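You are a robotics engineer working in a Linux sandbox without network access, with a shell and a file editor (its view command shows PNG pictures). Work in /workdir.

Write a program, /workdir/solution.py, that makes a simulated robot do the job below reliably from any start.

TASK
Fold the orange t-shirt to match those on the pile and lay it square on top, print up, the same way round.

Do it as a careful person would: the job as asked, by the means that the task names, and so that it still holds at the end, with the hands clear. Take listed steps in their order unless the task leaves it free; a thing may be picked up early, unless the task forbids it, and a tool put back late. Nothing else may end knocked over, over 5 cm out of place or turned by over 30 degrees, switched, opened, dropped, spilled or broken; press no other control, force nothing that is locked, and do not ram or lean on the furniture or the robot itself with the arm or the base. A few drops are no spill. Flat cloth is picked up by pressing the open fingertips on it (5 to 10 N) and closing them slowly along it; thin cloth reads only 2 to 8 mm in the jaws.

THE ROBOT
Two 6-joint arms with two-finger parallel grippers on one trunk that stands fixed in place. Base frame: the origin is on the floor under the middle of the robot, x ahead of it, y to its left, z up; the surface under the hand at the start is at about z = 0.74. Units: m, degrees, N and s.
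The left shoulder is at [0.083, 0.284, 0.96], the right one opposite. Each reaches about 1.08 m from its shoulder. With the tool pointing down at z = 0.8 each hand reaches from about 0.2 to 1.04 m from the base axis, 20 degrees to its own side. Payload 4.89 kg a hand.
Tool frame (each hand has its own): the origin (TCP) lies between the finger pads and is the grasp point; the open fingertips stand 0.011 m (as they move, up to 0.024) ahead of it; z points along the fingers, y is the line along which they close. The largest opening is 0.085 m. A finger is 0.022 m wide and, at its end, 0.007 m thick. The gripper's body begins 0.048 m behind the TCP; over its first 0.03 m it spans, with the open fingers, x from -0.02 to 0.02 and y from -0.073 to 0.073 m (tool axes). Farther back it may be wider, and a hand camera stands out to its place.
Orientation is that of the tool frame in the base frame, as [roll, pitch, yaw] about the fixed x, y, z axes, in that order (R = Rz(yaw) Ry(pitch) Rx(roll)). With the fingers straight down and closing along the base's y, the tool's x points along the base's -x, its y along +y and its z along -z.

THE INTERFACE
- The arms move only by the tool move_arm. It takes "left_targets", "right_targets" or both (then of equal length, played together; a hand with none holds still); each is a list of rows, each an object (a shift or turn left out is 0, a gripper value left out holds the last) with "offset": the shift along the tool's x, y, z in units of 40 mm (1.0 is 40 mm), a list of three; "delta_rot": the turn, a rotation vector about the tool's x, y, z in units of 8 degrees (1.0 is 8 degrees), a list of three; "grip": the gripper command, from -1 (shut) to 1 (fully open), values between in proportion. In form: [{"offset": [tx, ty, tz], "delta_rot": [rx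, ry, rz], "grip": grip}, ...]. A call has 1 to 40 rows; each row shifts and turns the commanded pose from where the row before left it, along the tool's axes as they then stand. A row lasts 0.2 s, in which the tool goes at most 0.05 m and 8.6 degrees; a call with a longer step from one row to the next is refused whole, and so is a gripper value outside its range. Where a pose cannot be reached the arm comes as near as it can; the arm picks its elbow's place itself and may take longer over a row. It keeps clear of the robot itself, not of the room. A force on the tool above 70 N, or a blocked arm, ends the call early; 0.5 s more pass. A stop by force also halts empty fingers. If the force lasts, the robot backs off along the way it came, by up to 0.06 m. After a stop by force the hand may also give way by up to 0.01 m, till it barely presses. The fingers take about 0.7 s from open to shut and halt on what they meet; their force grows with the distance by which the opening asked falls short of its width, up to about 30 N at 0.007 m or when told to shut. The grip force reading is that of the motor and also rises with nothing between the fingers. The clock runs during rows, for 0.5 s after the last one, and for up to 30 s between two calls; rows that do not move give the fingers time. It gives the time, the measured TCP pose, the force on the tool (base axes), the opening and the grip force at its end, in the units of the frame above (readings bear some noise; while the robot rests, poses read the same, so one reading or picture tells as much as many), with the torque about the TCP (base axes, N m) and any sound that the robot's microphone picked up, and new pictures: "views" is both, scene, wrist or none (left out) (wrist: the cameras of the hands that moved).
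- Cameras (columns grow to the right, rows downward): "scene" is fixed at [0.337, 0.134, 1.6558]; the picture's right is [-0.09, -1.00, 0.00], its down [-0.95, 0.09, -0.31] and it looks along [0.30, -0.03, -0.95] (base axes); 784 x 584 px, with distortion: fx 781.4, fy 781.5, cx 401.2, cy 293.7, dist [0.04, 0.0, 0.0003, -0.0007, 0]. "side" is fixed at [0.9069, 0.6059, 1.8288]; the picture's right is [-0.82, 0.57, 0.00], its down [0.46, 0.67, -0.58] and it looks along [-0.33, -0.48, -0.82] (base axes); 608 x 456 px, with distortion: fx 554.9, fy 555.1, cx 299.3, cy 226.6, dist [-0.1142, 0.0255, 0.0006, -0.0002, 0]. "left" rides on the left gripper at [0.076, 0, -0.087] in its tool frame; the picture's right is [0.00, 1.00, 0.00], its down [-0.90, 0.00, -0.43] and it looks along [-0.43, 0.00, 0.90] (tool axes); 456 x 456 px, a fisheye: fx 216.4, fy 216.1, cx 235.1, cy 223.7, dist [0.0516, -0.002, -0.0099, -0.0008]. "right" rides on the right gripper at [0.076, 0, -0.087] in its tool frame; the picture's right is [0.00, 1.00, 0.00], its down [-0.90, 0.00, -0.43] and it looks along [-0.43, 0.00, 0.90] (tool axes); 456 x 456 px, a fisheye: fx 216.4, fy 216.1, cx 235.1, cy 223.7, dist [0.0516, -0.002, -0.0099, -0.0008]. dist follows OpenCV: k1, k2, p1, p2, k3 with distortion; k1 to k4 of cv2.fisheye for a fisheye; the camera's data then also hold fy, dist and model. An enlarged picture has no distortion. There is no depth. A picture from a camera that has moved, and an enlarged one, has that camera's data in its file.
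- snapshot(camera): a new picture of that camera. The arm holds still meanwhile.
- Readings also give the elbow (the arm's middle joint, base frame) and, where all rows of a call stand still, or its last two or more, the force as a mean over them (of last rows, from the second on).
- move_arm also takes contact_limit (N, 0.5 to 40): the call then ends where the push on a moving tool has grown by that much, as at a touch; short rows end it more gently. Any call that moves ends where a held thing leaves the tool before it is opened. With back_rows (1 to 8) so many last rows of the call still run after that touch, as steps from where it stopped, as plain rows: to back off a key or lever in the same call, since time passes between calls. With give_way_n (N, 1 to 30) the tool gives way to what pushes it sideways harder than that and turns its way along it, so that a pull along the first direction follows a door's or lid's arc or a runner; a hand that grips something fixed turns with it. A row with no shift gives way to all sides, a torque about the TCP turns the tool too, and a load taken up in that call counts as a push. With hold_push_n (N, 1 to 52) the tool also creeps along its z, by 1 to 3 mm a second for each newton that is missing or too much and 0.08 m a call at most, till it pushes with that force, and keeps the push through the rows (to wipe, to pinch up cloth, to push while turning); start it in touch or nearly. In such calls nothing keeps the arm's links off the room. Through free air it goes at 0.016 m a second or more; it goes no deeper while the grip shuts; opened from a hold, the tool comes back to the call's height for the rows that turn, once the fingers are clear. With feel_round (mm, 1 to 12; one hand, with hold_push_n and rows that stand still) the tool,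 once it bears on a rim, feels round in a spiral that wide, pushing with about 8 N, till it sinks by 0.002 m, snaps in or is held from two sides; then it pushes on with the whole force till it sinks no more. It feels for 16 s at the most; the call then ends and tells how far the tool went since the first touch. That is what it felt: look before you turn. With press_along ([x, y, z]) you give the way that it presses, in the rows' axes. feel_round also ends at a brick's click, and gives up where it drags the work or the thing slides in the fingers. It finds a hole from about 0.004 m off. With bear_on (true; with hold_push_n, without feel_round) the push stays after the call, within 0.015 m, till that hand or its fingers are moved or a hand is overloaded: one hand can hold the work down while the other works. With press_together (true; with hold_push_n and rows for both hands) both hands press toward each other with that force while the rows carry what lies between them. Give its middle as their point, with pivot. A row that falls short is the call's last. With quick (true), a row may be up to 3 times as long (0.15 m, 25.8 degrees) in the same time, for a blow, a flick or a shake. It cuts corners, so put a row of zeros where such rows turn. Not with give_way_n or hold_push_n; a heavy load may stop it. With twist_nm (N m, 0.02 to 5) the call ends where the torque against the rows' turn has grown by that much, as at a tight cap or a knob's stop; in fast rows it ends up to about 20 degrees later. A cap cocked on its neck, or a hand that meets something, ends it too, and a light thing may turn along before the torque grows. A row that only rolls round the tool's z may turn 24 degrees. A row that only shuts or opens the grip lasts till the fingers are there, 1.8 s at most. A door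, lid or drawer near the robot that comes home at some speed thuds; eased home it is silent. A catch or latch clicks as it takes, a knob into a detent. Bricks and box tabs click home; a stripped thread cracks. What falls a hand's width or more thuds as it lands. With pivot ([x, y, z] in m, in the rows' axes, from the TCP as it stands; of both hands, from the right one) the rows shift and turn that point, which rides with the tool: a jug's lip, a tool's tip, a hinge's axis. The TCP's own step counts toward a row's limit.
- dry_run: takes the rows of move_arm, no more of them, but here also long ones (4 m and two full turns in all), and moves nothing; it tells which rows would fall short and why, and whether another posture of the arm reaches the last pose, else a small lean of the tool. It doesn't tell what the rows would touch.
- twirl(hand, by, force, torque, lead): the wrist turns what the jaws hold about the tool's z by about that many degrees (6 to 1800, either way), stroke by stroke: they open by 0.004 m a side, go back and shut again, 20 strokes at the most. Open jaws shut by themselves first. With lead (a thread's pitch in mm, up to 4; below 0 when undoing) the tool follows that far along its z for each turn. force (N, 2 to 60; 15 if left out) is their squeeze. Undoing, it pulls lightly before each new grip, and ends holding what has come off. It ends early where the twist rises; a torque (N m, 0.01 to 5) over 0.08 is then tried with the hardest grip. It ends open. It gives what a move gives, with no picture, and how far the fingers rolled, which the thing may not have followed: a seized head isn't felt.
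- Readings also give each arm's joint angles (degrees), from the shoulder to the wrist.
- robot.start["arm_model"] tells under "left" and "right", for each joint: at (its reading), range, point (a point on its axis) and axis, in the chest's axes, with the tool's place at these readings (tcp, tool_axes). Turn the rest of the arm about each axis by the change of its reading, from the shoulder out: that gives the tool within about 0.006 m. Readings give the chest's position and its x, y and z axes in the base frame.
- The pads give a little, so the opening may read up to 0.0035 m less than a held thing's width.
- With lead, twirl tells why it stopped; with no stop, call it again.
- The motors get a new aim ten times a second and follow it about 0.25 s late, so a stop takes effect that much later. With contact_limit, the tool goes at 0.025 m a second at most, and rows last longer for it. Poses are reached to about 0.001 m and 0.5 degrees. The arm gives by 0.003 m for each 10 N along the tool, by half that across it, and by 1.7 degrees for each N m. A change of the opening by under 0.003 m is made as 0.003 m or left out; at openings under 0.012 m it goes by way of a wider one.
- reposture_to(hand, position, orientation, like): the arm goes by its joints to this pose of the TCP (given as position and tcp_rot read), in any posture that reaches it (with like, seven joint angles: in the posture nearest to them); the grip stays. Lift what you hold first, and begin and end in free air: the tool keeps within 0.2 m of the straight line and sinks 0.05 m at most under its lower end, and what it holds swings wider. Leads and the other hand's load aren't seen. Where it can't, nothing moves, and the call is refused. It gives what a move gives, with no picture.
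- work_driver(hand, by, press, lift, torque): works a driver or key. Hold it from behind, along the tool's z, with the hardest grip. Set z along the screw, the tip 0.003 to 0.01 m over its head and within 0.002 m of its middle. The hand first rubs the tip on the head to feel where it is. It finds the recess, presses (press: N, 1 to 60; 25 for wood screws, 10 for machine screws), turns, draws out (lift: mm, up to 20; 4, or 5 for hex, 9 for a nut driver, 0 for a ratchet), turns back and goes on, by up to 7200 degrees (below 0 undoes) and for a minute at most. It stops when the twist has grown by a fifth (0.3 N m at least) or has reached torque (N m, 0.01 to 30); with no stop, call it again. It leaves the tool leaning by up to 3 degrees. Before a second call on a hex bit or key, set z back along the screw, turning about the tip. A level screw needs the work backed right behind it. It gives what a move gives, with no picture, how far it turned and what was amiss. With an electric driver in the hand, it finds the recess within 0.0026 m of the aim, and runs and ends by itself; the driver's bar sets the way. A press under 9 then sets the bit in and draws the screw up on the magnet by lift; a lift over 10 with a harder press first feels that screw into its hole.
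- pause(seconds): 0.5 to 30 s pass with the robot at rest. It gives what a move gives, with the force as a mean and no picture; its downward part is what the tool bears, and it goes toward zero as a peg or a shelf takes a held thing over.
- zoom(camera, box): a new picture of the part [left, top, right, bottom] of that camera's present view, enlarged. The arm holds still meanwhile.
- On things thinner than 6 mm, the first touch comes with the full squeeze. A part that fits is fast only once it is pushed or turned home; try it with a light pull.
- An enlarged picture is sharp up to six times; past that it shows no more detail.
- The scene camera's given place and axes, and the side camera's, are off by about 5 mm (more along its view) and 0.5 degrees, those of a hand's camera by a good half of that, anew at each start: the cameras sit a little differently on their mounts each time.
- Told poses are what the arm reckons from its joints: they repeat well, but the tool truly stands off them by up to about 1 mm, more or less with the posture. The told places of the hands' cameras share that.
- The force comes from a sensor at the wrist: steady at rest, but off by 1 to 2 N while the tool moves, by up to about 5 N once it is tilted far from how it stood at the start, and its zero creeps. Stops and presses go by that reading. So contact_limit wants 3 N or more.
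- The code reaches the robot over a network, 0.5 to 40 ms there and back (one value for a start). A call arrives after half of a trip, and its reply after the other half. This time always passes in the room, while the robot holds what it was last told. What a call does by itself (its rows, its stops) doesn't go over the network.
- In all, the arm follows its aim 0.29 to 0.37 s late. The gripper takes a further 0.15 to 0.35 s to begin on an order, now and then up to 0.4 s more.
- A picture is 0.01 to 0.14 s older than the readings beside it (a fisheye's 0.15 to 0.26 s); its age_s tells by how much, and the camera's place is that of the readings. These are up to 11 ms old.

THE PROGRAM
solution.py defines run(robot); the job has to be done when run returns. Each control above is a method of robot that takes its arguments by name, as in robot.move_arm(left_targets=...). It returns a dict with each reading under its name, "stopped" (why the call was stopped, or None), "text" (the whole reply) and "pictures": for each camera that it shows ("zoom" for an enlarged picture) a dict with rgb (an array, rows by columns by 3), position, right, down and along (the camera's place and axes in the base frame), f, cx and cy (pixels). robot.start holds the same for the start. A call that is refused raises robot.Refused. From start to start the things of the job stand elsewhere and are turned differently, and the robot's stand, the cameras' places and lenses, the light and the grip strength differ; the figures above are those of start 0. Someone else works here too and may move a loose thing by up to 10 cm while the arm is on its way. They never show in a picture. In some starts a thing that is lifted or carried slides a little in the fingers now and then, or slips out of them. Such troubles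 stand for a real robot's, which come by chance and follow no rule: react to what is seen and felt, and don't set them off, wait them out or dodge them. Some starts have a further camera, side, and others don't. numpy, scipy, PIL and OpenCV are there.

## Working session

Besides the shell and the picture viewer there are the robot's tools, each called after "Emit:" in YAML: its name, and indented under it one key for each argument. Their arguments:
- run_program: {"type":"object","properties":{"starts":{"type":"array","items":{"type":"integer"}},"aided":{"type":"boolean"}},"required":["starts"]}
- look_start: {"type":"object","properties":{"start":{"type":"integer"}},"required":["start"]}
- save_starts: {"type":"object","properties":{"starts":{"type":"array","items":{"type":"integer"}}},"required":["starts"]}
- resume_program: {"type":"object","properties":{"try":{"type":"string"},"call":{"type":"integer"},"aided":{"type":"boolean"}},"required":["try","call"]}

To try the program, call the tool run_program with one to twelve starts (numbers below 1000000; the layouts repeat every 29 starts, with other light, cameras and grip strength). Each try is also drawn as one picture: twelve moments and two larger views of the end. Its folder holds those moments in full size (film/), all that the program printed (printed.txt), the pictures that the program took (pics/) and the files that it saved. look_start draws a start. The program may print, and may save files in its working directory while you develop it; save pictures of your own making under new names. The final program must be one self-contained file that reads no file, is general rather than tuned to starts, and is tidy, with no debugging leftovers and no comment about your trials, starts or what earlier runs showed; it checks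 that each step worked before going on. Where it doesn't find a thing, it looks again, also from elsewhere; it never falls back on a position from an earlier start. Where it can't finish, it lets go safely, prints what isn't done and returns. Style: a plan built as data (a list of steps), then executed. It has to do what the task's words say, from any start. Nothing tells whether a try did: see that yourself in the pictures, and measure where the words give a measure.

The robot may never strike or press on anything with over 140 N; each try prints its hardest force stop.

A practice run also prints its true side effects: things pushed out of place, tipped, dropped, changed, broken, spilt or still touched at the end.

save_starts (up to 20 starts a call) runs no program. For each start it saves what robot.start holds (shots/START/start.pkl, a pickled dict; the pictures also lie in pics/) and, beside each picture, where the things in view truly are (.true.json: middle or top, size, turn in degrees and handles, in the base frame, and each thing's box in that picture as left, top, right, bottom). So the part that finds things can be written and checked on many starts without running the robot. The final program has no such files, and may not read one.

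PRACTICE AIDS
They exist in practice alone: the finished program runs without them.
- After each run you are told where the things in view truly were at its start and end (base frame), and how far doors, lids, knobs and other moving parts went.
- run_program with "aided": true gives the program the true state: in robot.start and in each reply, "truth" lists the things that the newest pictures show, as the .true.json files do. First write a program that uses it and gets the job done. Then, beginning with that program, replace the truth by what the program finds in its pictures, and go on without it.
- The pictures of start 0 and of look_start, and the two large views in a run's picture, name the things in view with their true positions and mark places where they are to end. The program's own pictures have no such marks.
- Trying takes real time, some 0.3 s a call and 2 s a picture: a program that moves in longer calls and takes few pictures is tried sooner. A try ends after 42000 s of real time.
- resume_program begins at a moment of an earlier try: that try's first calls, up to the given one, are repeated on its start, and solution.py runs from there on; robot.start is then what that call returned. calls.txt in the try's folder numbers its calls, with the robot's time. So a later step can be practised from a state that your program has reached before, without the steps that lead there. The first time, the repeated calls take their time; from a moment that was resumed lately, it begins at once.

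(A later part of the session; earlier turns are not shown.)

```bash
cd /workdir; cat src/b_sight.py
```

```text
# ---------------------------------------------------------------- the pictures

# Half the outline of the flat shirt, as (u, v) from the middle between the neck's ends.
NECK, CUFF, HEM = (0.053, 0.0), (0.267, 0.122), (0.173, 0.476)
DIAGONAL = np.hypot(CUFF[0] + HEM[0], HEM[1] - CUFF[1])


def outline(*corners, spacing=0.01):
    """Points along a run of the shirt's edge and along its mirror image, as arrays u and v."""
    runs = [np.linspace(a, b, max(2, int(np.hypot(*np.subtract(a, b)) / spacing)), endpoint=False)
            for a, b in zip(corners, corners[1:])]
    u, v = np.vstack(runs).T
    return np.array([np.r_[u, -u], np.r_[v, v]])


COLLAR_EDGE = outline((0, 0.01), (0.02, 0.01), NECK, (0.11, 0.027))
SIDE_EDGE = outline((HEM[0], 0.25), (HEM[0], 0.44))
HEM_EDGE = outline((0.09, HEM[1]), (0, HEM[1]))


def one_side(edge, side):
    return edge[:, side * edge[0] > 0]


def project(picture, points):
    """Column and row of points in a hand camera's fisheye picture, and their angle off its axis."""
    rays = points - np.asarray(picture["position"])
    x, y, z = (rays @ np.asarray(picture[axis]) for axis in ("right", "down", "along"))
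    radius = np.hypot(x, y) + 1e-9
    angle = np.arctan2(radius, z)
    scale = angle * np.polyval([*picture["dist"][::-1], 1], angle ** 2) / radius
    return picture["f"] * x * scale + picture["cx"], picture["fy"] * y * scale + picture["cy"], angle


class Map:
    """A hand camera's picture redrawn as a square map of the level plane at height z."""

    def __init__(self, picture, middle, half, z, cell=0.002):
        self.picture, self.z, self.cell = picture, z, cell
        self.corner = np.asarray(middle, float) - half
        count = int(2 * half / cell)
        self.xy = self.corner + cell * np.indices((count, count)).transpose(1, 2, 0)
        column, row, angle = project(picture, np.dstack([self.xy, np.full((count, count), z)]))
        right, down = (column - picture["cx"]) / picture["f"], (row - picture["cy"]) / picture["f"]
        clear_of_fingers = (down < 0.11) | (down < 0.45) & (np.abs(right) < 0.27)
        self.seen = (angle < 1.02) & (row > 1) & clear_of_fingers
        image = cv2.GaussianBlur(np.asarray(picture["rgb"], np.float32), (0, 0), 0.6)
        self.rgb = cv2.remap(image, column.astype(np.float32), row.astype(np.float32), cv2.INTER_LINEAR)
        red, green, blue = self.rgb.transpose(2, 0, 1)
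        self.redness = (red - blue) / (red + green + blue + 20)
        self.orange = self.seen & (self.redness > 0.17) & (green > blue)

    def sample(self, layer, xy):
        cells = np.moveaxis((xy - self.corner) / self.cell, -1, 0)
        values = ndimage.map_coordinates(layer, cells.reshape(2, -1), output=float, order=1, mode="nearest")
        return values.reshape(cells.shape[1:])

    def inside(self, points):
        """The cells within the convex hull of some points."""
        hull = cv2.convexHull(np.round((points - self.corner) / self.cell)[:, ::-1].astype(np.int32))
        return cv2.fillConvexPoly(np.zeros(self.seen.shape, np.uint8), hull, 1) > 0

    def cover(self, xy, z):
        """The cells that a convex thing hides, from the map's plane up to height z."""
        camera = np.asarray(self.picture["position"])
        top = camera[:2] + (xy - camera[:2]) * (camera[2] - self.z) / (camera[2] - z)
        return self.inside(np.vstack([xy, top]))


class Patch:
    """The biggest patch of cloth in a map, among the allowed cells."""

    def __init__(self, plane, allowed=True):
        self.plane = plane
        orange = ndimage.binary_opening(plane.orange & allowed)
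        labels, count = ndimage.label(ndimage.binary_fill_holes(ndimage.binary_closing(orange, iterations=2)))
        sizes = np.bincount(labels.ravel())[1:] * plane.cell ** 2
        if count == 0 or sizes.max() < 0.008:
            raise Setback("the shirt isn't to be seen")
        self.mask = labels == sizes.argmax() + 1
        self.area = sizes.max()
        self.print_area = np.sum(ndimage.binary_erosion(self.mask, iterations=3) & ~orange) * plane.cell ** 2
        self.points = plane.xy[self.mask]
        self.middle = self.points.mean(axis=0)
        depth = ndimage.distance_transform_edt(self.mask) - ndimage.distance_transform_edt(~self.mask)
        self.depth_map = (depth - 0.5 * np.sign(depth)) * plane.cell

    def depth(self, xy):
        """How far points lie inside the cloth's edge; below zero outside it."""
        return self.plane.sample(self.depth_map, xy)

    def tip(self, distances):
        """The tip where a measure of the cloth's points is greatest, and the way in from it."""
        point = self.points[distances > distances.max() - 0.003].mean(axis=0)
        nearby = self.points[np.linalg.norm(self.points - point, axis=1) < 0.05]
        return point, unit(nearby.mean(axis=0) - point)

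    def fit(self, guess, edge, shift=0.06, turn=20):
        """The frame near a guess that lays the shirt's edge on the cloth's."""
        u, v = edge
        for _ in range(4):
            steps = np.linspace(-1, 1, 9)
            pivot = guess.at(0, v.mean())
            shifts = shift * np.dstack(np.meshgrid(steps, steps)).reshape(-1, 2)
            frames = [Frame(pivot - v.mean() * direction_of(angle), angle) for angle in guess.angle + turn * steps]
            points = np.array([frame.at(u, v) for frame in frames])[:, None] + shifts[None, :, None]
            misfit = np.mean(np.minimum(np.abs(self.depth(points)), max(0.015, shift / 2)) ** 2, axis=2)
            i, j = np.unravel_index(misfit.argmin(), misfit.shape)
            guess, shift, turn = Frame(frames[i].origin + shifts[j], frames[i].angle), shift / 3, turn / 3
        return guess

    def misfit(self, frame, edge):
        """How far the cloth's edge lies from a piece of the shirt's, on average."""
        return np.abs(self.depth(frame.at(*edge))).mean()

    def sides(self, frame, v):
        """The least and the greatest u of the cloth at about v."""
        us, vs = frame.coords(self.points)
        us = us[np.abs(vs - v) < 0.006]
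        if not len(us):
            raise Setback("the shirt is shorter than it should be")
        return us.min(), us.max()

    def ends(self, frame, u):
        """The least and the greatest v of the cloth at about u."""
        us, vs = frame.coords(self.points)
        vs = vs[np.abs(us - u) < 0.006]
        if not len(vs):
            raise Setback("the shirt is narrower than it should be")
        return vs.min(), vs.max()


def print_pattern(angle, cell):
    """How pale the chest is round the print's gear, with the text towards `angle`."""
    count = int(0.1 / cell)
    xy = cell * (np.indices((2 * count + 1,) * 2).transpose(1, 2, 0) - count)
    u, v = Frame(np.zeros(2), angle).coords(xy)
    text = (np.abs(v - 0.052) < 0.008) & (np.abs(u) < 0.042) | (np.abs(v - 0.074) < 0.008) & (np.abs(u) < 0.061)
    pale = ndimage.gaussian_filter((np.hypot(u, v) < 0.034) + 0.6 * text, 0.003 / cell)
    chest = (np.abs(u) < 0.08) & (np.hypot(u, v) < 0.095)
    pale = (pale - pale[chest].mean()) * chest
    return (pale / np.sum(pale ** 2)).astype(np.float32)


def find_print(plane, angles):
    """The frame at the gear of the print that matches best, and how well it does (about 1)."""
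    pale = np.where(plane.seen, np.clip(1 - plane.redness / 0.4, 0, 1), 1).astype(np.float32)
    ringed = ndimage.uniform_filter(plane.orange.astype(np.float32), int(0.15 / plane.cell)) > 0.5
    border = int(0.1 / plane.cell)
    ringed &= np.pad(np.ones(np.subtract(pale.shape, 2 * border), bool), border)
    best = Frame(plane.corner, 0.0), 0.0
    for angle in angles:
        match = cv2.filter2D(pale, -1, print_pattern(angle, plane.cell)) * ringed
        if match.max() > best[1]:
            best = Frame(plane.xy[np.unravel_index(match.argmax(), match.shape)], angle), match.max()
    return best


def rise_of(spots, pictures, z):
    """How far above height z a thing lies that two pictures show at these spots of that plane, and where."""
    cameras = [np.asarray(picture["position"]) for picture in pictures]
    slopes = [(spot - camera[:2]) / (camera[2] - z) for spot, camera in zip(spots, cameras)]
    apart = slopes[0] - slopes[1]
    rise = (spots[0] - spots[1]) @ apart / (apart @ apart)
    return rise, spots[0] - rise * slopes[0]


@dataclass(frozen=True)
class Pile:
    """The pile: the frame at its middle, its size, the height of its top and the v of its print's gear."""

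    frame: Frame
    width: float
    length: float
    top: float
    gear: float

    def corners(self, margin=0.0):
        return self.frame.at(np.array([1, 1, -1, -1]) * (self.width / 2 + margin),
                             np.array([1, -1, -1, 1]) * (self.length / 2 + margin))

    def distance(self, xy):
        u, v = self.frame.coords(xy)
        return np.hypot(np.maximum(np.abs(u) - self.width / 2, 0), np.maximum(np.abs(v) - self.length / 2, 0))

    def moved(self, shift):
        return replace(self, frame=Frame(self.frame.origin + shift, self.frame.angle))


def spot_print(pictures, z):
    """The frame at the gear of the clearest print, anywhere in the pictures."""
    found = [find_print(Map(picture, (0.65, 0), 0.75, z, 0.005), range(0, 360, 10)) for picture in pictures]
    gear, match = max(found, key=lambda pair: pair[1])
    if match < 0.5:
        raise Setback("the pile isn't to be seen")
    return gear


def place_print(pictures, near, z):
    """The frame at the gear and its height, from two pictures of one camera. `near` and z are guesses."""
    found = [find_print(Map(picture, near.origin, 0.27, z), near.angle + np.arange(-30, 31, 3))
             for picture in pictures]
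    if min(match for _, match in found) < 0.5:
        raise Setback("the pile's print isn't to be seen")
    gears = [find_print(Map(picture, gear.origin, 0.115, z, 0.001), gear.angle + np.arange(-3, 3.1))[0]
             for picture, (gear, _) in zip(pictures, found)]
    rise, spot = rise_of([gear.origin for gear in gears], pictures, z)
    if not TABLE_Z < z + rise < TABLE_Z + 0.2:
        raise Setback("the two pictures of the pile don't agree")
    return Frame(spot, np.mean([gear.angle for gear in gears])), z + rise


def measure_pile(picture, gear, top):
    """The pile round its print, as a picture from above shows it."""
    plane = Map(picture, gear.origin, 0.2, top - 0.015)
    u, v = gear.coords(plane.xy)
    cloth = Patch(plane, (np.abs(u) < 0.14) & (np.abs(v) < 0.16))
    right, left = np.median([cloth.sides(gear, v) for v in np.linspace(-0.08, 0.04, 7)], axis=0)
    collars, folds = np.transpose([cloth.ends(gear, u) for u in np.linspace(-0.06, 0.06, 7)])
    collar, fold = collars.min(), np.median(folds)
    middle = (collar + fold) / 2
    return Pile(Frame(gear.at(0, middle), gear.angle), left - right, fold - collar, top, -middle)


def find_table(pictures, on_it):
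    """The table's least and greatest (x, y): the first long straight edges round a point on it."""
    cell = 0.004
    planes = [Map(picture, on_it, 1.2, TABLE_Z, cell) for picture in pictures]
    middle = len(planes[0].seen) // 2
    bounds = np.array([on_it - 1.2, on_it + 1.2])
    for axis, width in ((0, 0.45), (1, 0.15)):
        band = slice(middle - int(width / cell), middle + int(width / cell))
        contrast = 0
        for plane in planes:
            bare = plane.seen & ~ndimage.binary_dilation(plane.orange, iterations=12)
            image = np.moveaxis(np.where(bare[..., None], np.log(plane.rgb + 10), np.nan), axis, 0)[:, band]
            step = np.ma.masked_invalid(np.roll(image, 1, axis=0) - np.roll(image, -1, axis=0))
            typical = np.abs(np.ma.median(step, axis=1).filled(0)) * (step.count(axis=1) > 30)
            contrast = np.maximum(contrast, typical.max(axis=1))
        for end, way in enumerate((-1, 1)):
            edges = np.flatnonzero(contrast[middle::way] > 0.1)
            if len(edges):
                bounds[end, axis] = on_it[axis] + way * (edges[0] + 1) * cell
    return bounds
```

```bash
cd /workdir; sed -n 1,330p src/c_job.py
```

```text
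# ---------------------------------------------------------------- the job

TOLERANCE = 0.025       # of the folded shirt's size and edges
LAX = True
PILE_GUESS = TABLE_Z + 0.06
HEM_W, CORNER_V, SLEEVE_V, SLEEVE_W, HEM_AT, OVER, BEYOND, HEM_GRIP = 0.18, 0.025, 0.13, 0.01, 0.02, 0.033, 0.033, "across"


class Job:
    """What is known of the table, the pile and the shirt."""

    def __init__(self, robot):
        self.robot = robot
        self.arms = Arms(robot)
        self.pile_hand, self.free_hand = HANDS
        self.table = None       # its least and greatest (x, y)
        self.pile = None
        self.home = None        # where the pile lay before the hands pushed it
        self.work = None        # the frame in which the shirt is to be spread
        self.folding = None     # the frame in which it is to be folded
        self.seen = None        # the shirt's patch at the last look
        self.shirt = None       # the frame in which it lies
        self.span = self.length = self.grips = None     # how the folded shirt is held
        self.first_tip = None   # a bite chosen for the next start from a tip
        self.surveys = self.relays = self.pulls = 0

    def picture(self, hand):
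        return self.robot.snapshot(camera=hand)["pictures"][hand]

    def look(self, hand, xy, height, park=True):
        """A picture from one hand's camera; the other hand goes out of the way unless it holds the shirt."""
        other = {OTHER[hand]: parked(OTHER[hand])} if park else {}
        self.arms.move({hand: viewing(hand, xy, height), **other, "pace": 2}, {hand: Goal()})
        return self.picture(hand)

    def cloth(self, picture, xy, z=TABLE_Z + 0.004):
        """The loose shirt in a picture."""
        plane = Map(picture, xy, 0.45, z)
        self.seen = Patch(plane, ~plane.cover(self.pile.corners(0.012), self.pile.top))
        return self.seen

    def see(self, xy, height=0.52, z=TABLE_Z + 0.004):
        return self.cloth(self.look(self.free_hand, xy, height), xy, z)

    def see_beside(self, xy, height):
        """The shirt, while the free hand holds it."""
        return self.cloth(self.look(self.pile_hand, xy, height, park=False), xy)

    def see_print(self, near, z):
        """The gear on top of the pile, its height, and a picture from right above it."""
        places = near.origin - [0, SIDE[self.pile_hand] * 0.16], near.origin
        pictures = [self.look(self.pile_hand, xy, 0.42) for xy in places][::-1]
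        return *place_print(pictures, near, z), pictures[0]

    def see_pile(self, near, z):
        gear, top, picture = self.see_print(near, z)
        self.pile = measure_pile(picture, gear, top)

    def on_table(self, xy, margin):
        return np.all((xy > self.table[0] + margin) & (xy < self.table[1] - margin), axis=-1)

    def tip_bite(self, hand, measure):
        """A pinch of the tip at which a measure of the shirt's points is greatest, of those the hand can get at."""
        points = self.seen.points
        free = self.on_table(points, 0.01) & (self.pile.distance(points) > 0.04)
        free &= np.linalg.norm(points - arm_base(hand)[:2], axis=1) < 1.05
        if not free.any():
            raise Setback(f"the {hand} hand can't get at the shirt")
        tip, inward = self.seen.tip(np.where(free, measure, -np.inf))
        return Bite(tip + 0.014 * inward, tuple(closing_yaw(inward) + turn for turn in (0, 30, -30, 60, -60)))


def held(frame, span, v, z, grips, floor=TABLE_Z):
    """A leg with the fingertips of both hands level, `span` apart across a frame."""
    return {hand: holding(hand, frame.at(SIDE[hand] * span / 2, v), z, grips[hand], floor) for hand in HANDS}


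def fold_over(arms, bites, ends, land):
    """Pinch an edge, carry it over its crease in an arc and lay it down, `land` above the table."""
    grips = pinch(arms, bites, alone=len(bites) == 1)
    legs = []
    for part in np.linspace(0, 1, 9)[1:]:
        way = (1 - np.cos(np.pi * part)) / 2
        rise = 0.19 * np.sin(np.pi * part) + 0.235 * (1 - abs(2 * way - 1))
        legs.append({})
        for hand, bite in bites.items():
            run = ends[hand] - bite.point
            z = TABLE_Z + part * land + rise * np.linalg.norm(run)
            legs[-1][hand] = holding(hand, bite.point + way * run, z, grips[hand])
    arms.move(*legs)
    arms.check_grip(bites)
    let_go(arms, bites, unit(sum(ends[hand] - bite.point for hand, bite in bites.items())))


# ---- finding things

def choose_frame(job, widths, bites, pile_later):
    """The frame that has the shirt on the table, clear of the pile and best within reach.

    `widths` gives its half width at some v, and `bites` the (u, v) that the left hand has to get at.
    Its collar points the other way than those on the pile, as it is turned over at the end.
    """
    u, v = np.array([(u, v) for v, half in widths for u in np.linspace(-half, half, 5)]).T
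    bites = np.array(bites)
    necks = np.dstack(np.meshgrid(np.arange(0.25, 1, 0.01), np.arange(-0.45, 0.45, 0.01))).reshape(-1, 1, 2)
    straight = 0 if job.pile.frame.along[0] < 0 else 180
    best, least = None, np.inf
    for turn in range(-20, 21, 5):
        frame = Frame(np.zeros(2), straight + turn)
        points = necks + frame.at(u, v)
        off_table = np.maximum(job.table[0] - points, points - job.table[1]).max(axis=(1, 2))
        cost = 40 * np.maximum(off_table + 0.025, 0) + 10 * np.maximum(off_table + 0.08, 0) ** 2
        cost += 20 * np.maximum(0.08 - job.pile.distance(points).min(axis=1), 0) + 0.002 * abs(turn)
        cost += 20 * np.maximum(0.19 - pile_later.distance(necks[:, 0] + frame.at(0, 0.12)), 0)
        for hand in HANDS:
            places = necks + frame.at(SIDE[hand] * bites[:, 0], bites[:, 1])
            reach = np.linalg.norm(places - arm_base(hand)[:2], axis=2)
            cost += np.sum(12 * (reach - np.clip(reach, 0.42, 0.86)) ** 2 + 0.5 * (reach - 0.65) ** 2, axis=1)
        if cost.min() < least:
            best, least = Frame(necks[cost.argmin(), 0], frame.angle), cost.min()
    return best


def choose_frames(job):
    """Choose where to spread the shirt and where to fold it."""
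    way, distance = push_needed(job)
    ends = [(0.08, 0), (0.08, HEM[1])]
    job.work = choose_frame(job, ((0, 0.1), (0.12, 0.27), (0.27, 0.27), (0.42, 0.27), HEM[::-1]),
                            [*ends, (0, 0.16)], job.pile)
    across = (-0.21, 0.14) if job.work.along[0] > 0 else (-0.16, 0.45)
    job.folding = choose_frame(job, ((0, 0.1), (0.08, 0.22), (0.2, 0.23), (0.25, 0.18), HEM[::-1]),
                               [*ends, across], job.pile.moved(distance * way))


def overview(job):
    """A picture of the table from each hand, from another place each time."""
    x, y = ((0.55, 0.35), (0.65, 0.25), (0.5, 0.48))[job.surveys % 3]
    job.surveys += 1
    job.arms.move({hand: Goal(np.array([x, SIDE[hand] * y, 1.3]), pointing_down(0), FULL_OPENING)
                   for hand in HANDS}, {"left": Goal()})
    return {hand: job.picture(hand) for hand in HANDS}


def survey(job):
    """Find the pile, the table and the loose shirt, and choose where to work."""
    pictures = overview(job)
    gear = spot_print(pictures.values(), PILE_GUESS)
    job.pile_hand, job.free_hand = HANDS if gear.origin[1] > 0 else HANDS[::-1]
    job.see_pile(gear, PILE_GUESS)
    cloth = job.cloth(pictures[job.free_hand], np.array([0.65, 0]))
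    job.table = find_table(pictures.values(), (gear.origin + cloth.middle) / 2)
    job.table[1, 0] = min(job.table[1, 0], job.table[0, 0] + 0.75)
    choose_frames(job)
    return "take a tip"


def find_shirt(job):
    """Look for the shirt anew. If it isn't on the table, take it off the pile."""
    pictures = overview(job)
    for hand in (job.free_hand, job.pile_hand):
        with suppress(Setback):
            job.cloth(pictures[hand], np.array([0.65, 0.2 * SIDE[hand]]))
            return
    pile = job.pile
    near = pile.frame.at(SIDE[job.pile_hand] * 0.06, pile.length / 2 - 0.05)
    pinch(job.arms, {job.pile_hand: Bite(near, (closing_yaw(pile.frame.along),), 0.04, 0.005, pile.top)}, alone=True)
    job.arms.move({job.pile_hand: job.arms.raised(job.pile_hand, 0.4)})
    put_down(job)
    job.see(job.work.at(0, 0.23))


# ---- spreading the shirt

def take_tip(job):
    """Pinch the tip that sticks out farthest."""
    hand = job.free_hand
    if job.first_tip is None:
        cloth = job.see(job.seen.middle, 0.45)
        offsets = cloth.points - cloth.middle
        job.first_tip = job.tip_bite(hand, np.linalg.norm(offsets, axis=1) + 0.2 * SIDE[hand] * offsets[:, 1])
    bite, job.first_tip = job.first_tip, None
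    pinch(job.arms, {hand: bite})
    job.relays = job.pulls = 0


def take_opposite_tip(job):
    """Hang the shirt from the held tip, trail it onto the table and pinch its far end."""
    arms, hand = job.arms, job.free_hand
    down = pointing_down(closing_yaw(job.work.across) - 55)

    def over(u, height):
        return {hand: holding(hand, job.work.at(SIDE[hand] * u, 0.16), TABLE_Z + height, down)}

    arms.move({hand: arms.raised(hand, 0.2)}, over(-0.25, 0.62))
    arms.move(over(-0.19, 0.56), over(0.1, 0.47), over(0.37, 0.24))
    arms.check_grip([hand])
    cloth = job.see_beside(job.work.at(-SIDE[hand] * 0.08, 0.16), 0.36)
    distances = np.linalg.norm(cloth.points - arms.tip(hand)[:2], axis=1)
    pinch(arms, {job.pile_hand: job.tip_bite(job.pile_hand, distances)})


def pull_taut(arms, frame):
    """Draw the hands apart until the cloth between them is taut. Gives the span to keep."""
    def span():
        return np.linalg.norm(arms.tip("left") - arms.tip("right"))

    most = (DIAGONAL + 0.01 - span()) / 2
    arms.move({hand: arms.shifted(hand, np.append(SIDE[hand] * most * frame.across, 0)) for hand in HANDS},
              contact_limit=3)
    arms.check_grip(HANDS)
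    return span() - 0.008


def hem_corners(cloth, frame):
    """The hem's corners, if the hem lies open and about square across the frame."""
    edge = np.hstack([outline((HEM[0], HEM[1] - 0.15), HEM), HEM_EDGE])
    hem = np.percentile(frame.coords(cloth.points)[1], 98)
    body = cloth.fit(Frame(frame.at(0, hem - HEM[1]), frame.angle), edge)
    if cloth.misfit(body, edge) > 0.009:
        return None
    us, vs = body.coords(cloth.points)
    return {hand: cloth.tip((vs + SIDE[hand] * us) * (vs > HEM[1] - 0.06))[0] for hand in HANDS}


def start_over_from(job, place, why):
    """Start again with the tip near a place in the free hand."""
    outward = unit(place - job.seen.middle)
    job.first_tip = job.tip_bite(job.free_hand, -np.linalg.norm(job.seen.points - place - 0.1 * outward, axis=1))
    raise Setback(why, "take a tip")


def lay_out(job):
    """Stretch the shirt between its tips and draw it down onto the table.

    Held by both cuffs, it comes to lie with its hem open. If not, one hand takes the next tip.
    """
    arms, work, hand = job.arms, job.work, job.pile_hand
    grips = {hand: pointing_down(closing_yaw(work.across)), job.free_hand: pointing_down(closing_yaw(work.across) - 90)}
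    start = next((v for v in np.arange(0.45, 0.3, -0.01) if all(held(work, 0.54, v, TABLE_Z + 0.39, grips).values())), 0.3)
    arms.move({hand: arms.raised(hand, 0.12) for hand in HANDS}, held(work, 0.47, start, TABLE_Z + 0.39, grips))
    span = pull_taut(arms, work)
    path = ((start - 0.1, 0.305, 0), (0.1, 0.07, 0), (0.07, 0.016, 0.012))
    arms.move(*[held(work, span - slack, v, TABLE_Z + height, grips) for v, height, slack in path])
    arms.check_grip(HANDS)
    released = arms.tip(hand)[:2]
    let_go(arms, [hand])
    cloth = job.see_beside(work.at(SIDE[hand] * 0.05, 0.24), 0.45)
    if hem_corners(cloth, work):
        let_go(arms, [job.free_hand])
        return None
    distances = np.linalg.norm(cloth.points - arms.tip(job.free_hand)[:2], axis=1)
    distances *= work.coords(cloth.points)[1] > 0.23
    job.relays += 1
    if distances.max() < 0.46 or job.relays > 1:
        start_over_from(job, released, "the shirt hasn't come open")
    pinch(arms, {hand: job.tip_bite(hand, distances)})
    return "lay it out"


def pull_straight(job):
    """Lift the shirt by the hem's corners, so that its creases fall out, and draw it down flat."""
    arms, work = job.arms, job.folding if job.pulls else job.work
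    corners = hem_corners(job.seen, work)
    if not corners:
        raise Setback("the hem doesn't lie open")
    span = np.linalg.norm(corners["left"] - corners["right"])
    pinch(arms, {hand: Bite(corner - 0.012 * SIDE[hand] * work.across - 0.014 * work.along,
                            (closing_yaw(work.across),)) for hand, corner in corners.items()})
    job.pulls += 1
    path = ((-0.056, 0.48), (0.034, 0.43), (0.424, 0.07), (0.454, 0.014))
    grips = dict.fromkeys(HANDS, pointing_down(closing_yaw(job.folding.across)))
    legs = [held(job.folding, span - 0.03, v, TABLE_Z + height, grips) for v, height in path]
    arms.move(legs[0])
    arms.move(*legs[1:])
    arms.check_grip(HANDS)
    let_go(arms, HANDS)


def check_flat(job):
    """See that the shirt lies flat with its print down, and find the line from its neck to its hem."""
    cloth = job.see(job.folding.at(0, 0.23))
    edges = [COLLAR_EDGE, one_side(SIDE_EDGE, 1), one_side(SIDE_EDGE, -1), HEM_EDGE]
    body = cloth.fit(job.folding, np.hstack(edges))
    if cloth.print_area > 0.002:
        start_over_from(job, body.at(SIDE[job.pile_hand] * CUFF[0], CUFF[1]), "the shirt lies with its print up")
    if max(cloth.misfit(body, edge) for edge in edges) > 0.015:
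        raise Setback("the shirt doesn't lie flat", "pull it straight" if job.pulls < 2 else None)
    neck = cloth.fit(body, COLLAR_EDGE, 0.02, 8).origin
    job.shirt = Frame(neck, heading(body.at(0, HEM[1]) - neck))


# ---- folding it

def edge_point(job, side, v, inset):
    """The point a little inside the shirt's edge, on the side of that hand."""
    edge = max(SIDE[side] * np.array(job.seen.sides(job.shirt, v)))
    return job.shirt.at(SIDE[side] * (edge - inset), v)


def fold_side(job, side, land):
    """Take one side by its sleeve and by its hem's corner, and lay it over towards the middle.

    The crease runs inward a little at the hem: a broad flap stays folded when the shirt is lifted.
    """
    shirt, out = job.shirt, SIDE[side]
    sleeve_hand = OTHER[side] if shirt.along[0] > 0 else side
    hem = job.seen.ends(shirt, out * 0.14)[1]
    bites = {sleeve_hand: Bite(edge_point(job, side, SLEEVE_V, 0.016), (closing_yaw(shirt.along, -90 * SIDE[sleeve_hand]),),
                               lean=0 if sleeve_hand == side else 24),
             OTHER[sleeve_hand]: Bite(edge_point(job, side, hem - CORNER_V, 0.013), (closing_yaw(shirt.across),))}
    top, bottom = shirt.at(out * (job.pile.width + SLEEVE_W) / 2, 0.14), shirt.at(out * HEM_W / 2, 0.45)
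    normal = direction_of(heading(bottom - top) + 90)
    ends = {hand: bite.point + 2 * ((top - bite.point) @ normal) * normal for hand, bite in bites.items()}
    fold_over(job.arms, bites, ends, land)
    job.see(shirt.at(0, 0.23), z=TABLE_Z + 0.008)


def fold_first_side(job):
    fold_side(job, job.pile_hand, 0.015)


def fold_second_side(job):
    fold_side(job, job.free_hand, 0.02)


def even_sides(job):
    """Fold in what still stands out at the sides, until the shirt is as wide as the pile."""
    shirt, half = job.shirt, job.pile.width / 2
```

```bash
cd /workdir; sed -n 330,600p src/c_job.py; cat src/z_dev.py; cat dev/build.py
```

```text
    shirt, half = job.shirt, job.pile.width / 2
    vs = np.array([0.435, 0.38, 0.32, 0.26, 0.2, 0.15, 0.1, 0.065])
    for last in (False, False, True):
        right, left = np.array([job.seen.sides(shirt, v) for v in vs]).T
        excess = {"left": left - half, "right": -right - half}
        log('     excess', _r(excess["left"]), _r(excess["right"]))
        side = max(HANDS, key=lambda side: excess[side].max())
        if excess[side].max() < 0.024:
            return
        if not last:
            v = vs[excess[side].argmax()]
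            bite = Bite(edge_point(job, side, v, 0.011), (closing_yaw(shirt.across),))
            end = shirt.at(SIDE[side] * (2 * half - 0.008) - shirt.coords(bite.point)[0], v)
            fold_over(job.arms, {side: bite}, {side: end}, 0.016)
            job.see(shirt.at(0, 0.23), z=TABLE_Z + 0.008)
    raise Setback("the sides aren't folded in evenly")


def fold_hem(job):
    """Lay the hem over onto the shoulders."""
    shirt, cloth = job.shirt, job.seen
    collar = np.mean([cloth.ends(shirt, u)[0] for u in (-0.06, -0.05, 0.05, 0.06)])
    chest = np.mean([cloth.sides(shirt, collar + v) for v in (0.06, 0.1, 0.14)])
    right, left = cloth.sides(shirt, collar + 0.44)
    middle = (left + right) / 2
    across = HEM_GRIP == "across"
    half = max((left - right) / 2 - 0.014, 0.074) if across else max((left - right) / 2 - 0.025, 0.068)
    bites, ends = {}, {}
    for hand in HANDS:
        hem = cloth.ends(shirt, middle + SIDE[hand] * 0.06)[1]
        point = shirt.at(middle + SIDE[hand] * half, hem - 0.015)
        if across:
            bites[hand] = Bite(point, (closing_yaw(shirt.across),), 0.032, 0.002)
        else:
            bites[hand] = Bite(point, (closing_yaw(shirt.along, -90 * SIDE[hand]),), 0.04, 0.002)
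        ends[hand] = shirt.at(chest + SIDE[hand] * half, collar + HEM_AT)
    fold_over(job.arms, bites, ends, 0.026)


# ---- laying it on the pile

def laying(pile, span, length, grips):
    """The legs that draw the hanging shirt down onto the pile, collar first; None if they are out of reach."""
    end = length - BEYOND
    for over in (OVER, 0.015, 0):
        path = ((-over, length + 0.025), (0.035, end - 0.03), (0.11, end - 0.095), (end - 0.05, 0.07), (end, 0.032))
        legs = [held(pile.frame, span, x - length / 2, pile.top + z, grips, pile.top + 0.01) for x, z in path]
        if all(goal for leg in legs for goal in leg.values()):
            tips = [goal.position + goal.rotation.apply([0, 0, fingertip(0)]) for goal in legs[-1].values()]
            if max(tip[2] for tip in tips) < pile.top + 0.045:
                return legs
    return None


def within_reach(pile):
    grips = {hand: pointing_down(closing_yaw(pile.frame.along, -90 * SIDE[hand])) for hand in HANDS}
    return laying(pile, pile.width - 0.04, pile.length + 0.005, grips) is not None


def pushing(job, pile, way, distance):
    """The legs in which two fingertips push the pile at its foot, along an axis; None if that can't be done.

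    The wrist stays well inside the table's ends, as there may be walls.
    """
    hand = job.pile_hand
    depth = np.abs(pile.frame.coords(pile.frame.origin + way)) @ (pile.width, pile.length)
    foot = pile.frame.origin - (depth / 2 + 0.011) * way
    yaw = heading(way) if abs(heading(way)) < 125 else heading(-way)
    path = ((-0.035, 0.13, 1), (-0.035, 0.005, 1), (distance, 0.005, int(distance / 0.012) + 4),
            (distance - 0.04, 0.005, 1), (distance - 0.04, 0.13, 1))
    for lean in (30, 20, 10, 0):
        rotation = leaned(pointing_down(yaw), lean, way)
        legs = [{hand: touching(foot + ahead * way, TABLE_Z + height, rotation, 0.06), "rows": rows}
                for ahead, height, rows in path]
        wrist = legs[0][hand].position - rotation.apply([0, 0, 0.3])
        if (job.table[0, 1] + 0.07 < wrist[1] < job.table[1, 1] - 0.07
                and all(in_reach(hand, leg[hand].position, rotation) for leg in legs)):
            return legs
    return None


def axes(pile):
    return [direction_of(pile.frame.angle + turn) for turn in (0, 90, 180, 270)]


def push_pile(job, way, distance):
    """Push the pile along one of its axes, and see by the print on top where it has gone."""
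    pile = job.pile
    legs = pushing(job, pile, way, distance)
    if legs is None:
        raise Setback("the pile can't be pushed from here")
    before, top, _ = job.see_print(pile.frame, pile.top)
    job.arms.move(legs[0])
    job.arms.move(*legs[1:])
    job.pile = pile.moved(distance * way)
    after = job.see_print(job.pile.frame, top)[0]
    middle = after.at(*before.coords(pile.frame.origin))
    job.pile = replace(pile, frame=Frame(middle, pile.frame.angle + after.angle - before.angle))
    log('     pushed', _r(distance * way), _r(middle - pile.frame.origin), after.angle - before.angle)


def push_needed(job, keep_off=()):
    """The shortest push, as its way and length, after which both hands reach across the pile."""
    pile = job.pile
    if within_reach(pile):
        return pile.frame.along, 0
    for distance in np.arange(0.03, 0.32, 0.01):
        for way in axes(pile):
            there = pile.moved(distance * way)
            if (job.on_table(there.frame.origin, 0.08) and all(there.distance(xy) > 0.14 for xy in keep_off)
                    and within_reach(pile.moved((distance - 0.01) * way))
                    and pushing(job, pile, way, distance) and pushing(job, there, -way, distance)):
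                return way, distance
    raise Setback("the pile is out of reach")


def draw_pile_near(job):
    """See where the pile lies now. If one hand can't reach across it, push it nearer for the time being."""
    job.see_pile(job.pile.frame, job.pile.top)
    way, distance = push_needed(job, [job.shirt.at(0, 0.12)])
    if distance > 0:
        if job.home is None:
            job.home = job.pile.frame.origin
        push_pile(job, way, distance)
        if not within_reach(job.pile):
            raise Setback("the pile hasn't come near enough")


def take_bundle(job):
    """See that the folded shirt has the pile's size, and pinch the two corners of its folded end."""
    shirt = job.shirt
    cloth = job.see(shirt.at(0, 0.12), 0.4, TABLE_Z + 0.012)
    right, left = np.median([cloth.sides(shirt, v) for v in np.linspace(0.06, 0.19, 5)], axis=0)
    collar, fold = np.median([cloth.ends(shirt, u) for u in np.linspace(-0.06, 0.06, 7)], axis=0)
    log('     bundle', _r([left, right, collar, fold]))
    job.shirt = shirt = Frame(shirt.at((left + right) / 2, collar), shirt.angle)
    width, length = left - right, fold - collar + 0.012
    job.span, job.length = np.clip(width - 0.05, 0.14, job.pile.width - 0.04), min(length, job.pile.length + 0.005)
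    if max(abs(width - job.pile.width), abs(length - job.pile.length)) > TOLERANCE and not LAX:
        raise Setback("the folded shirt hasn't the pile's size")
    bites = {}
    for hand in HANDS:
        u = SIDE[hand] * job.span / 2
        point = shirt.at(u, cloth.ends(shirt, u)[1] - 0.015)
        choices = closing_yaw(shirt.along, -90 * SIDE[hand]), heading(point - arm_base(hand)[:2])
        bites[hand] = Bite(point, choices, 0.04, 0.005)
    job.grips = pinch(job.arms, bites)


def stack(job):
    """Lift the folded shirt, carry it to the pile and draw it down on top, print up."""
    arms, shirt, pile, span, length = job.arms, job.shirt, job.pile, job.span, job.length
    turn = Rotation.from_euler("z", pile.frame.angle - shirt.angle - 180, degrees=True)
    legs = laying(pile, span, length, {hand: turn * grip for hand, grip in job.grips.items()})
    if legs is None:
        raise Setback("the pile is out of reach")
    lift = ((0.15, 0.85), (0.02, 0.99), (0.02, pile.top + length + 0.035))
    arms.move(*[held(shirt, span, v, z, job.grips) for v, z in lift])
    arms.move(legs[0], {"left": Goal()})
    arms.check_grip(HANDS)
    arms.move(*legs[1:3])
    arms.move(*legs[3:])
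    let_go(arms, HANDS, pile.frame.along)


def check_stack(job):
    """See that the shirt lies square on the pile with its print up."""
    pile = job.pile
    gear, top, picture = job.see_print(pile.frame, pile.top + 0.02)
    plane = Map(picture, pile.frame.origin, 0.25, pile.top + 0.008)
    u, v = pile.frame.coords(Patch(plane).points)
    gear_u, gear_v = pile.frame.coords(gear.origin)
    log('     stack rise', _r(top - pile.top), 'gear', _r([gear_u, gear_v - pile.gear]), 'turn', gear.angle - pile.frame.angle,
        'out', _r([u.max() - pile.width / 2, -u.min() - pile.width / 2, -v.min() - pile.length / 2, v.max() - pile.length / 2]))
    _save(Map(picture, pile.frame.origin, 0.225, pile.top + 0.01, 0.001), 'm999_stack.png', [(pile.corners(), (0, 255, 0))])
    if not 0.006 < top - pile.top < 0.05:
        raise Setback("the shirt doesn't lie flat on the pile")
    off = abs(gear_u), abs(gear_v - pile.gear), np.abs(u).max() - pile.width / 2, np.abs(v).max() - pile.length / 2
    if max(off) > TOLERANCE or abs(gear.angle - pile.frame.angle) > 10:
        raise Setback("the shirt doesn't lie square on the pile")


def return_pile(job):
    """Push the pile back to its place, if it was moved, and take the hands away."""
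    def way_home():
        return np.zeros(2) if job.home is None else job.home - job.pile.frame.origin

    if np.linalg.norm(way_home()) < 0.02:
        job.arms.park()
        return None
    way = max(axes(job.pile), key=lambda way: way_home() @ way)
    push_pile(job, way, way_home() @ way)
    if np.linalg.norm(way_home()) >= 0.02:
        raise Setback("the pile isn't back in its place")
    return "check the pile"


class Step(NamedTuple):
    """`act` may give the name of the step to do next; `resume` names the one to go on from when it fails."""

    name: str
    act: Callable
    resume: str = "find the shirt"


PLAN = [
    Step("survey the table", survey, "survey the table"),
    Step("find the shirt", find_shirt),
    Step("take a tip", take_tip),
    Step("take the opposite tip", take_opposite_tip),
    Step("lay it out", lay_out),
    Step("pull it straight", pull_straight),
    Step("see that it lies flat", check_flat),
    Step("fold one side in", fold_first_side),
    Step("fold the other side in", fold_second_side),
    Step("even the sides", even_sides),
    Step("fold the hem up", fold_hem),
    Step("have the pile within reach", draw_pile_near, "have the pile within reach"),
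    Step("take the folded shirt", take_bundle),
    Step("lay it on the pile", stack),
    Step("check the pile", check_stack),
    Step("leave the pile in its place", return_pile, "leave the pile in its place"),
]
MAX_SETBACKS = 8


def put_down(job):
    """Lay down whatever is held, on the free part of the table, and take the hands away."""
    arms = job.arms
    holders = [hand for hand in HANDS if 0.0004 <= arms.opening(hand) < 0.02]
    with suppress(Setback):
        if any(arms.tip(hand)[2] > TABLE_Z + 0.06 for hand in holders):
            if len(holders) == 1:
                arms.park([OTHER[holders[0]]])
            offsets = {hand: arms.tip(hand)[:2] - np.mean([arms.tip(h)[:2] for h in holders], axis=0) for hand in holders}
            arms.move({hand: arms.raised(hand, max(0, TABLE_Z + 0.5 - arms.tip(hand)[2])) for hand in holders},
                      *[{hand: holding(hand, job.work.at(0, v) + offsets[hand], TABLE_Z + height, pointing_down(0))
                         for hand in holders} for v, height in ((0.3, 0.5), (0.15, 0.03))])
    with suppress(Setback):
        if holders:
            let_go(arms, holders)
    with suppress(Setback):
        arms.park()


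def run(robot):
    job = Job(robot)
    names = [step.name for step in PLAN]
    index = setbacks = 0
    while index < len(PLAN):
        step = PLAN[index]
        try:
            following = step.act(job)
            index = names.index(following) if following else index + 1
        except Setback as setback:
            print(f"Couldn't {step.name}: {setback}.")
            put_down(job)
            setbacks += 1
            if setbacks > MAX_SETBACKS:
                with suppress(Setback):
                    return_pile(job)
                print("Not done: " + ", ".join(names[index:]) + ".")
                return
            index = names.index(setback.resume or step.resume)
    print("The shirt is folded and lies on the pile.")


# ---- development only
import time as _t, pickle as _pk
_LOG=open('log.txt','w'); _T0=_t.time(); _N=[0,0]
def log(*a): print(*a,file=_LOG,flush=True)
def _r(x,n=3): return np.round(np.asarray(x,float),n).tolist()
class _Rob:
    def __init__(s,r): s.r=r; s.start=r.start; s.Refused=r.Refused; s.t=0; s.near=False
    def __getattr__(s,k):
        f=getattr(s.r,k)
        def g(**kw):
            if k=='move_arm' and V.get('views') and _STEP[0] not in ('survey','check_stack') and s.near: kw['views']='both' if _STEP[0] in V['views'] else 'scene'
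            d=f(**kw); _N[0]+=1
            if k=='move_arm':
                s.near=any(d[h+'_gripper_width']<.07 for h in HANDS)
                if kw.get('views') and _STEP[0] in V.get('side',()) and 'side' in s.start['pictures']: s.r.snapshot(camera='side'); _N[0]+=1
            if k=='move_arm':
                s.t=d['time']; hs=[h for h in HANDS if h+'_targets' in kw]
                log(f"#{_N[0]} [{_t.time()-_T0:.0f}] t={d['time']:.1f} n={len(kw[hs[0]+'_targets'])}",*[f"{h[0].upper()} {_r(d[h+'_position'])} F{_r(d[h+'_wrist_force'],0)} w{d[h+'_gripper_width']*1e3:.1f}/{d[h+'_grasp_force']:.0f}" for h in hs],(d['stopped'] or '')[:70])
                for x in d['text'].split('\n'):
                    if x and not x.startswith(('left','right','chest','time','stopped','done','truth')): log('     >',x[:200])
            else: log(f'#{_N[0]} {k} {kw}')
            for t in d.get('truth') or []:
                if t['name']=='orange t-shirt' and k=='snapshot': log('     tee',t['own_corners'],t['neck'],t['top_z'])
                if t['name'].startswith('folded') and k=='snapshot' and 'pile' in _STEP[0]+'pile'*(_STEP[0] in ('survey','check_stack')): log('     truepile',t.get('middle') or t.get('centre'),t['yaw'])
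            return d
        return g
_MAPS=[]
def _save(plane,name,pts=(),mask=None):
    im=(plane.rgb*(0.45+0.55*plane.seen[...,None])).astype('u1').copy()
    if mask is not None: cv2.drawContours(im,cv2.findContours(mask.astype('u1'),cv2.RETR_LIST,cv2.CHAIN_APPROX_NONE)[0],-1,(255,255,0),1)
    for P,c in pts:
        for p in np.reshape(P,(-1,2)): cv2.circle(im,tuple(int(round(x)) for x in ((p-plane.corner)/plane.cell)[::-1]),1 if len(np.reshape(P,(-1,2)))>4 else 3,c,-1)
    im=np.ascontiguousarray(im[::-1,::-1]); cv2.imwrite(name,im[...,::-1])
_cloth=Job.cloth
def _c(self,*a,**k):
    p=_cloth(self,*a,**k); p.name=f'm{_N[0]:03d}_{_STEP[0]}.png'; p.pts=[]; _MAPS[:]=[p]; _save(p.plane,p.name); log('     area %.4f print %.4f'%(p.area,p.print_area),_r(p.middle)); return p
Job.cloth=_c
_fit=Patch.fit
def _f(self,guess,edge,*a,**k):
    fr=_fit(self,guess,edge,*a,**k); m=_mis(self,fr,edge); log('     fit',_r(guess.origin),round(guess.angle),'->',_r(fr.origin),round(fr.angle,1),'misfit %.4f'%m)
    if hasattr(self,'pts'): self.pts+=[(fr.at(*edge),(0,255,0) if not self.pts else (255,255,255))]; _save(self.plane,self.name,self.pts)
    return fr
Patch.fit=_f
_mis=Patch.misfit
def _m(self,fr,edge):
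    m=_mis(self,fr,edge); log('     misfit %.4f n=%d'%(m,edge.shape[1])); return m
Patch.misfit=_m
_pinch=pinch
def pinch(arms,bites,*a,**k):
    log('     bites',{h:(_r(b.point),round(b.yaws[0])) for h,b in bites.items()})
    if _MAPS: p=_MAPS[0]; p.pts+=[(b.point,(0,255,255)) for b in bites.values()]; _save(p.plane,p.name,p.pts)
    return _pinch(arms,bites,*a,**k)
_STEP=['']; V={}
def _wrap(f):
    def g(job):
        _STEP[0]=f.__name__; log('==',f.__name__); _N[1]+=1
        if job.robot.t>V.get('tmax',400) or f.__name__==V.get('stop'): raise SystemExit
        try: r=f(job)
        except Setback as e:
            log('SETBACK',f.__name__,e,e.resume)
            if not any(x in str(e) for x in V.get('lenient',())): raise
            r=None
        if f.__name__=='draw_pile_near': log('     now',_r(job.pile.frame.origin),round(job.pile.frame.angle,1),_r([job.pile.width,job.pile.length,job.pile.top,job.pile.gear]))
        if f.__name__=='check_flat' and job.shirt: log('     shirt',_r(job.shirt.origin,4),round(job.shirt.angle,2))
        if f.__name__=='survey': log('     work',_r(job.work.origin),job.work.angle,'fold',_r(job.folding.origin),job.folding.angle,'table',_r(job.table),'pile',_r(job.pile.frame.origin),round(job.pile.frame.angle),_r([job.pile.width,job.pile.length,job.pile.top]))
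        return r
    return g
_run=run
def run(robot):
    global MAX_SETBACKS
    V.update(KEYS.get(str(round(float(robot.start['pictures']['scene']['position'][0]),4)),KEYS.get('*',{}))); log('variant',V)
    MAX_SETBACKS=V.get('setbacks',MAX_SETBACKS); globals().update({k:v for k,v in V.items() if k.isupper()})
    PLAN[:]=[s._replace(act=_wrap(globals()[V.get(s.act.__name__,s.act.__name__)])) for s in PLAN]
    try: _run(_Rob(robot))
    except SystemExit: log('cut')
    except Exception:
        import traceback; log(traceback.format_exc()); print('CRASH')
"""build.py OUT 'dict of start->variant' [extra files]"""
import sys,pickle,os
def source(variants,extra=()):
    K={}
    for n,v in variants.items():
        if n=='*': K[n]=v; continue
        st=pickle.load(open(f'/workdir/shots/{n}/start.pkl','rb')); k=str(round(float(st['pictures']['scene']['position'][0]),4)); assert k not in K; K[k]={**variants.get('*',{}),**v}
    return ''.join(open(f'/workdir/src/{f}.py').read() for f in ('a_motion','b_sight','c_job',*extra,'z_dev'))+f'KEYS={K!r}\n'
if __name__=='__main__': open('/workdir/solution.py','w').write(source(eval(sys.argv[1]),sys.argv[2:]))
```

```bash
cd /workdir; ls dev; grep -n "apart" -r dev/*.py | head; cat dev/go.py; ls runs | tail -15; ls view
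```

```text
big.py
build.py
cloth.py
e1.py
e2.py
e3.py
e4.py
emu.py
fake0.py
films.py
fin.py
geo.py
go.py
h1.py
h2.py
h3.py
heaps
jit.py
kin.py
lay.py
lib0.py
lib1.py
maps.py
mont.py
p1.py
p2.py
p3.py
p4.py
pics.py
reach.py
reach2.py
reach3.py
render.py
sheet.py
side.py
src_009
src_010
src_011
src_012
src_013
strips.py
t1.py
t2.py
t3.py
t4.py
t5.py
t6.py
t7.py
tables.py
tables.txt
tr.py
v1.py
v2.py
v3.py
x.py
dev/emu.py:118:            if g[0]<.01: s.warn('gap',f'arms {g[0]:.3f} apart, parts {g[1]+2},{g[2]+2}')
"""go.py 'variant' start[:paramset] ... : whole program in the emulator"""
import sys,os; sys.path.insert(0,'/workdir/dev'); os.environ['OMP_NUM_THREADS']='1'
import numpy as np, cv2, emu, build, shutil, io, contextlib
P=[dict(B=1e-5,mu=0.3,mut=0.35),dict(B=6e-6,mu=0.45,mut=0.5,drag=2.5),dict(B=2e-5,mu=0.5,mut=0.6),dict(B=3.5e-6,mu=0.45,mut=0.5,drag=2.5,damp=1.0)]
def job(a):
    n,k,*x=a.split(':'); n,k=int(n),int(k); d=f'/tmp/e/{n}_{k}'+''.join(x).replace('=','').replace(',','_'); shutil.rmtree(d,True); os.makedirs(d); os.chdir(d)
    V={**eval(sys.argv[1]),**eval(f'dict({"".join(x)})')}; r=emu.Robot(n,aided=True,params=P[k],heap=20); g={}; o=io.StringIO()
    with contextlib.redirect_stdout(o):
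        exec(build.source({'*':V},V.get('extra',())),g); g['run'](r)
    X=r.c.pts()[:,:2]-r.pl[-1]['centre'][:2]; L=X@emu.Rz(r.pl[-1]['yaw'])[:2,:2]; r.frame('end'); r.sheet(d+'/film.jpg',6)
    return f'{a} awake {r.awake:.0f} t {r.t:.0f} box {np.r_[L.min(0),L.max(0)].round(3)}\n'+o.getvalue()
if __name__=='__main__':
    import multiprocessing as mp
    with mp.Pool(2) as p:
        for x in p.imap(job,sys.argv[2:]): print(x,flush=True)
012_start5
012_start6
012_start9
013_start1
013_start10
013_start12
013_start15
013_start17
013_start2
013_start22
013_start23
013_start25
013_start27
013_start3
013_start7
a.jpg
b.jpg
starts_a.jpg
starts_b.jpg
starts_c.jpg
```

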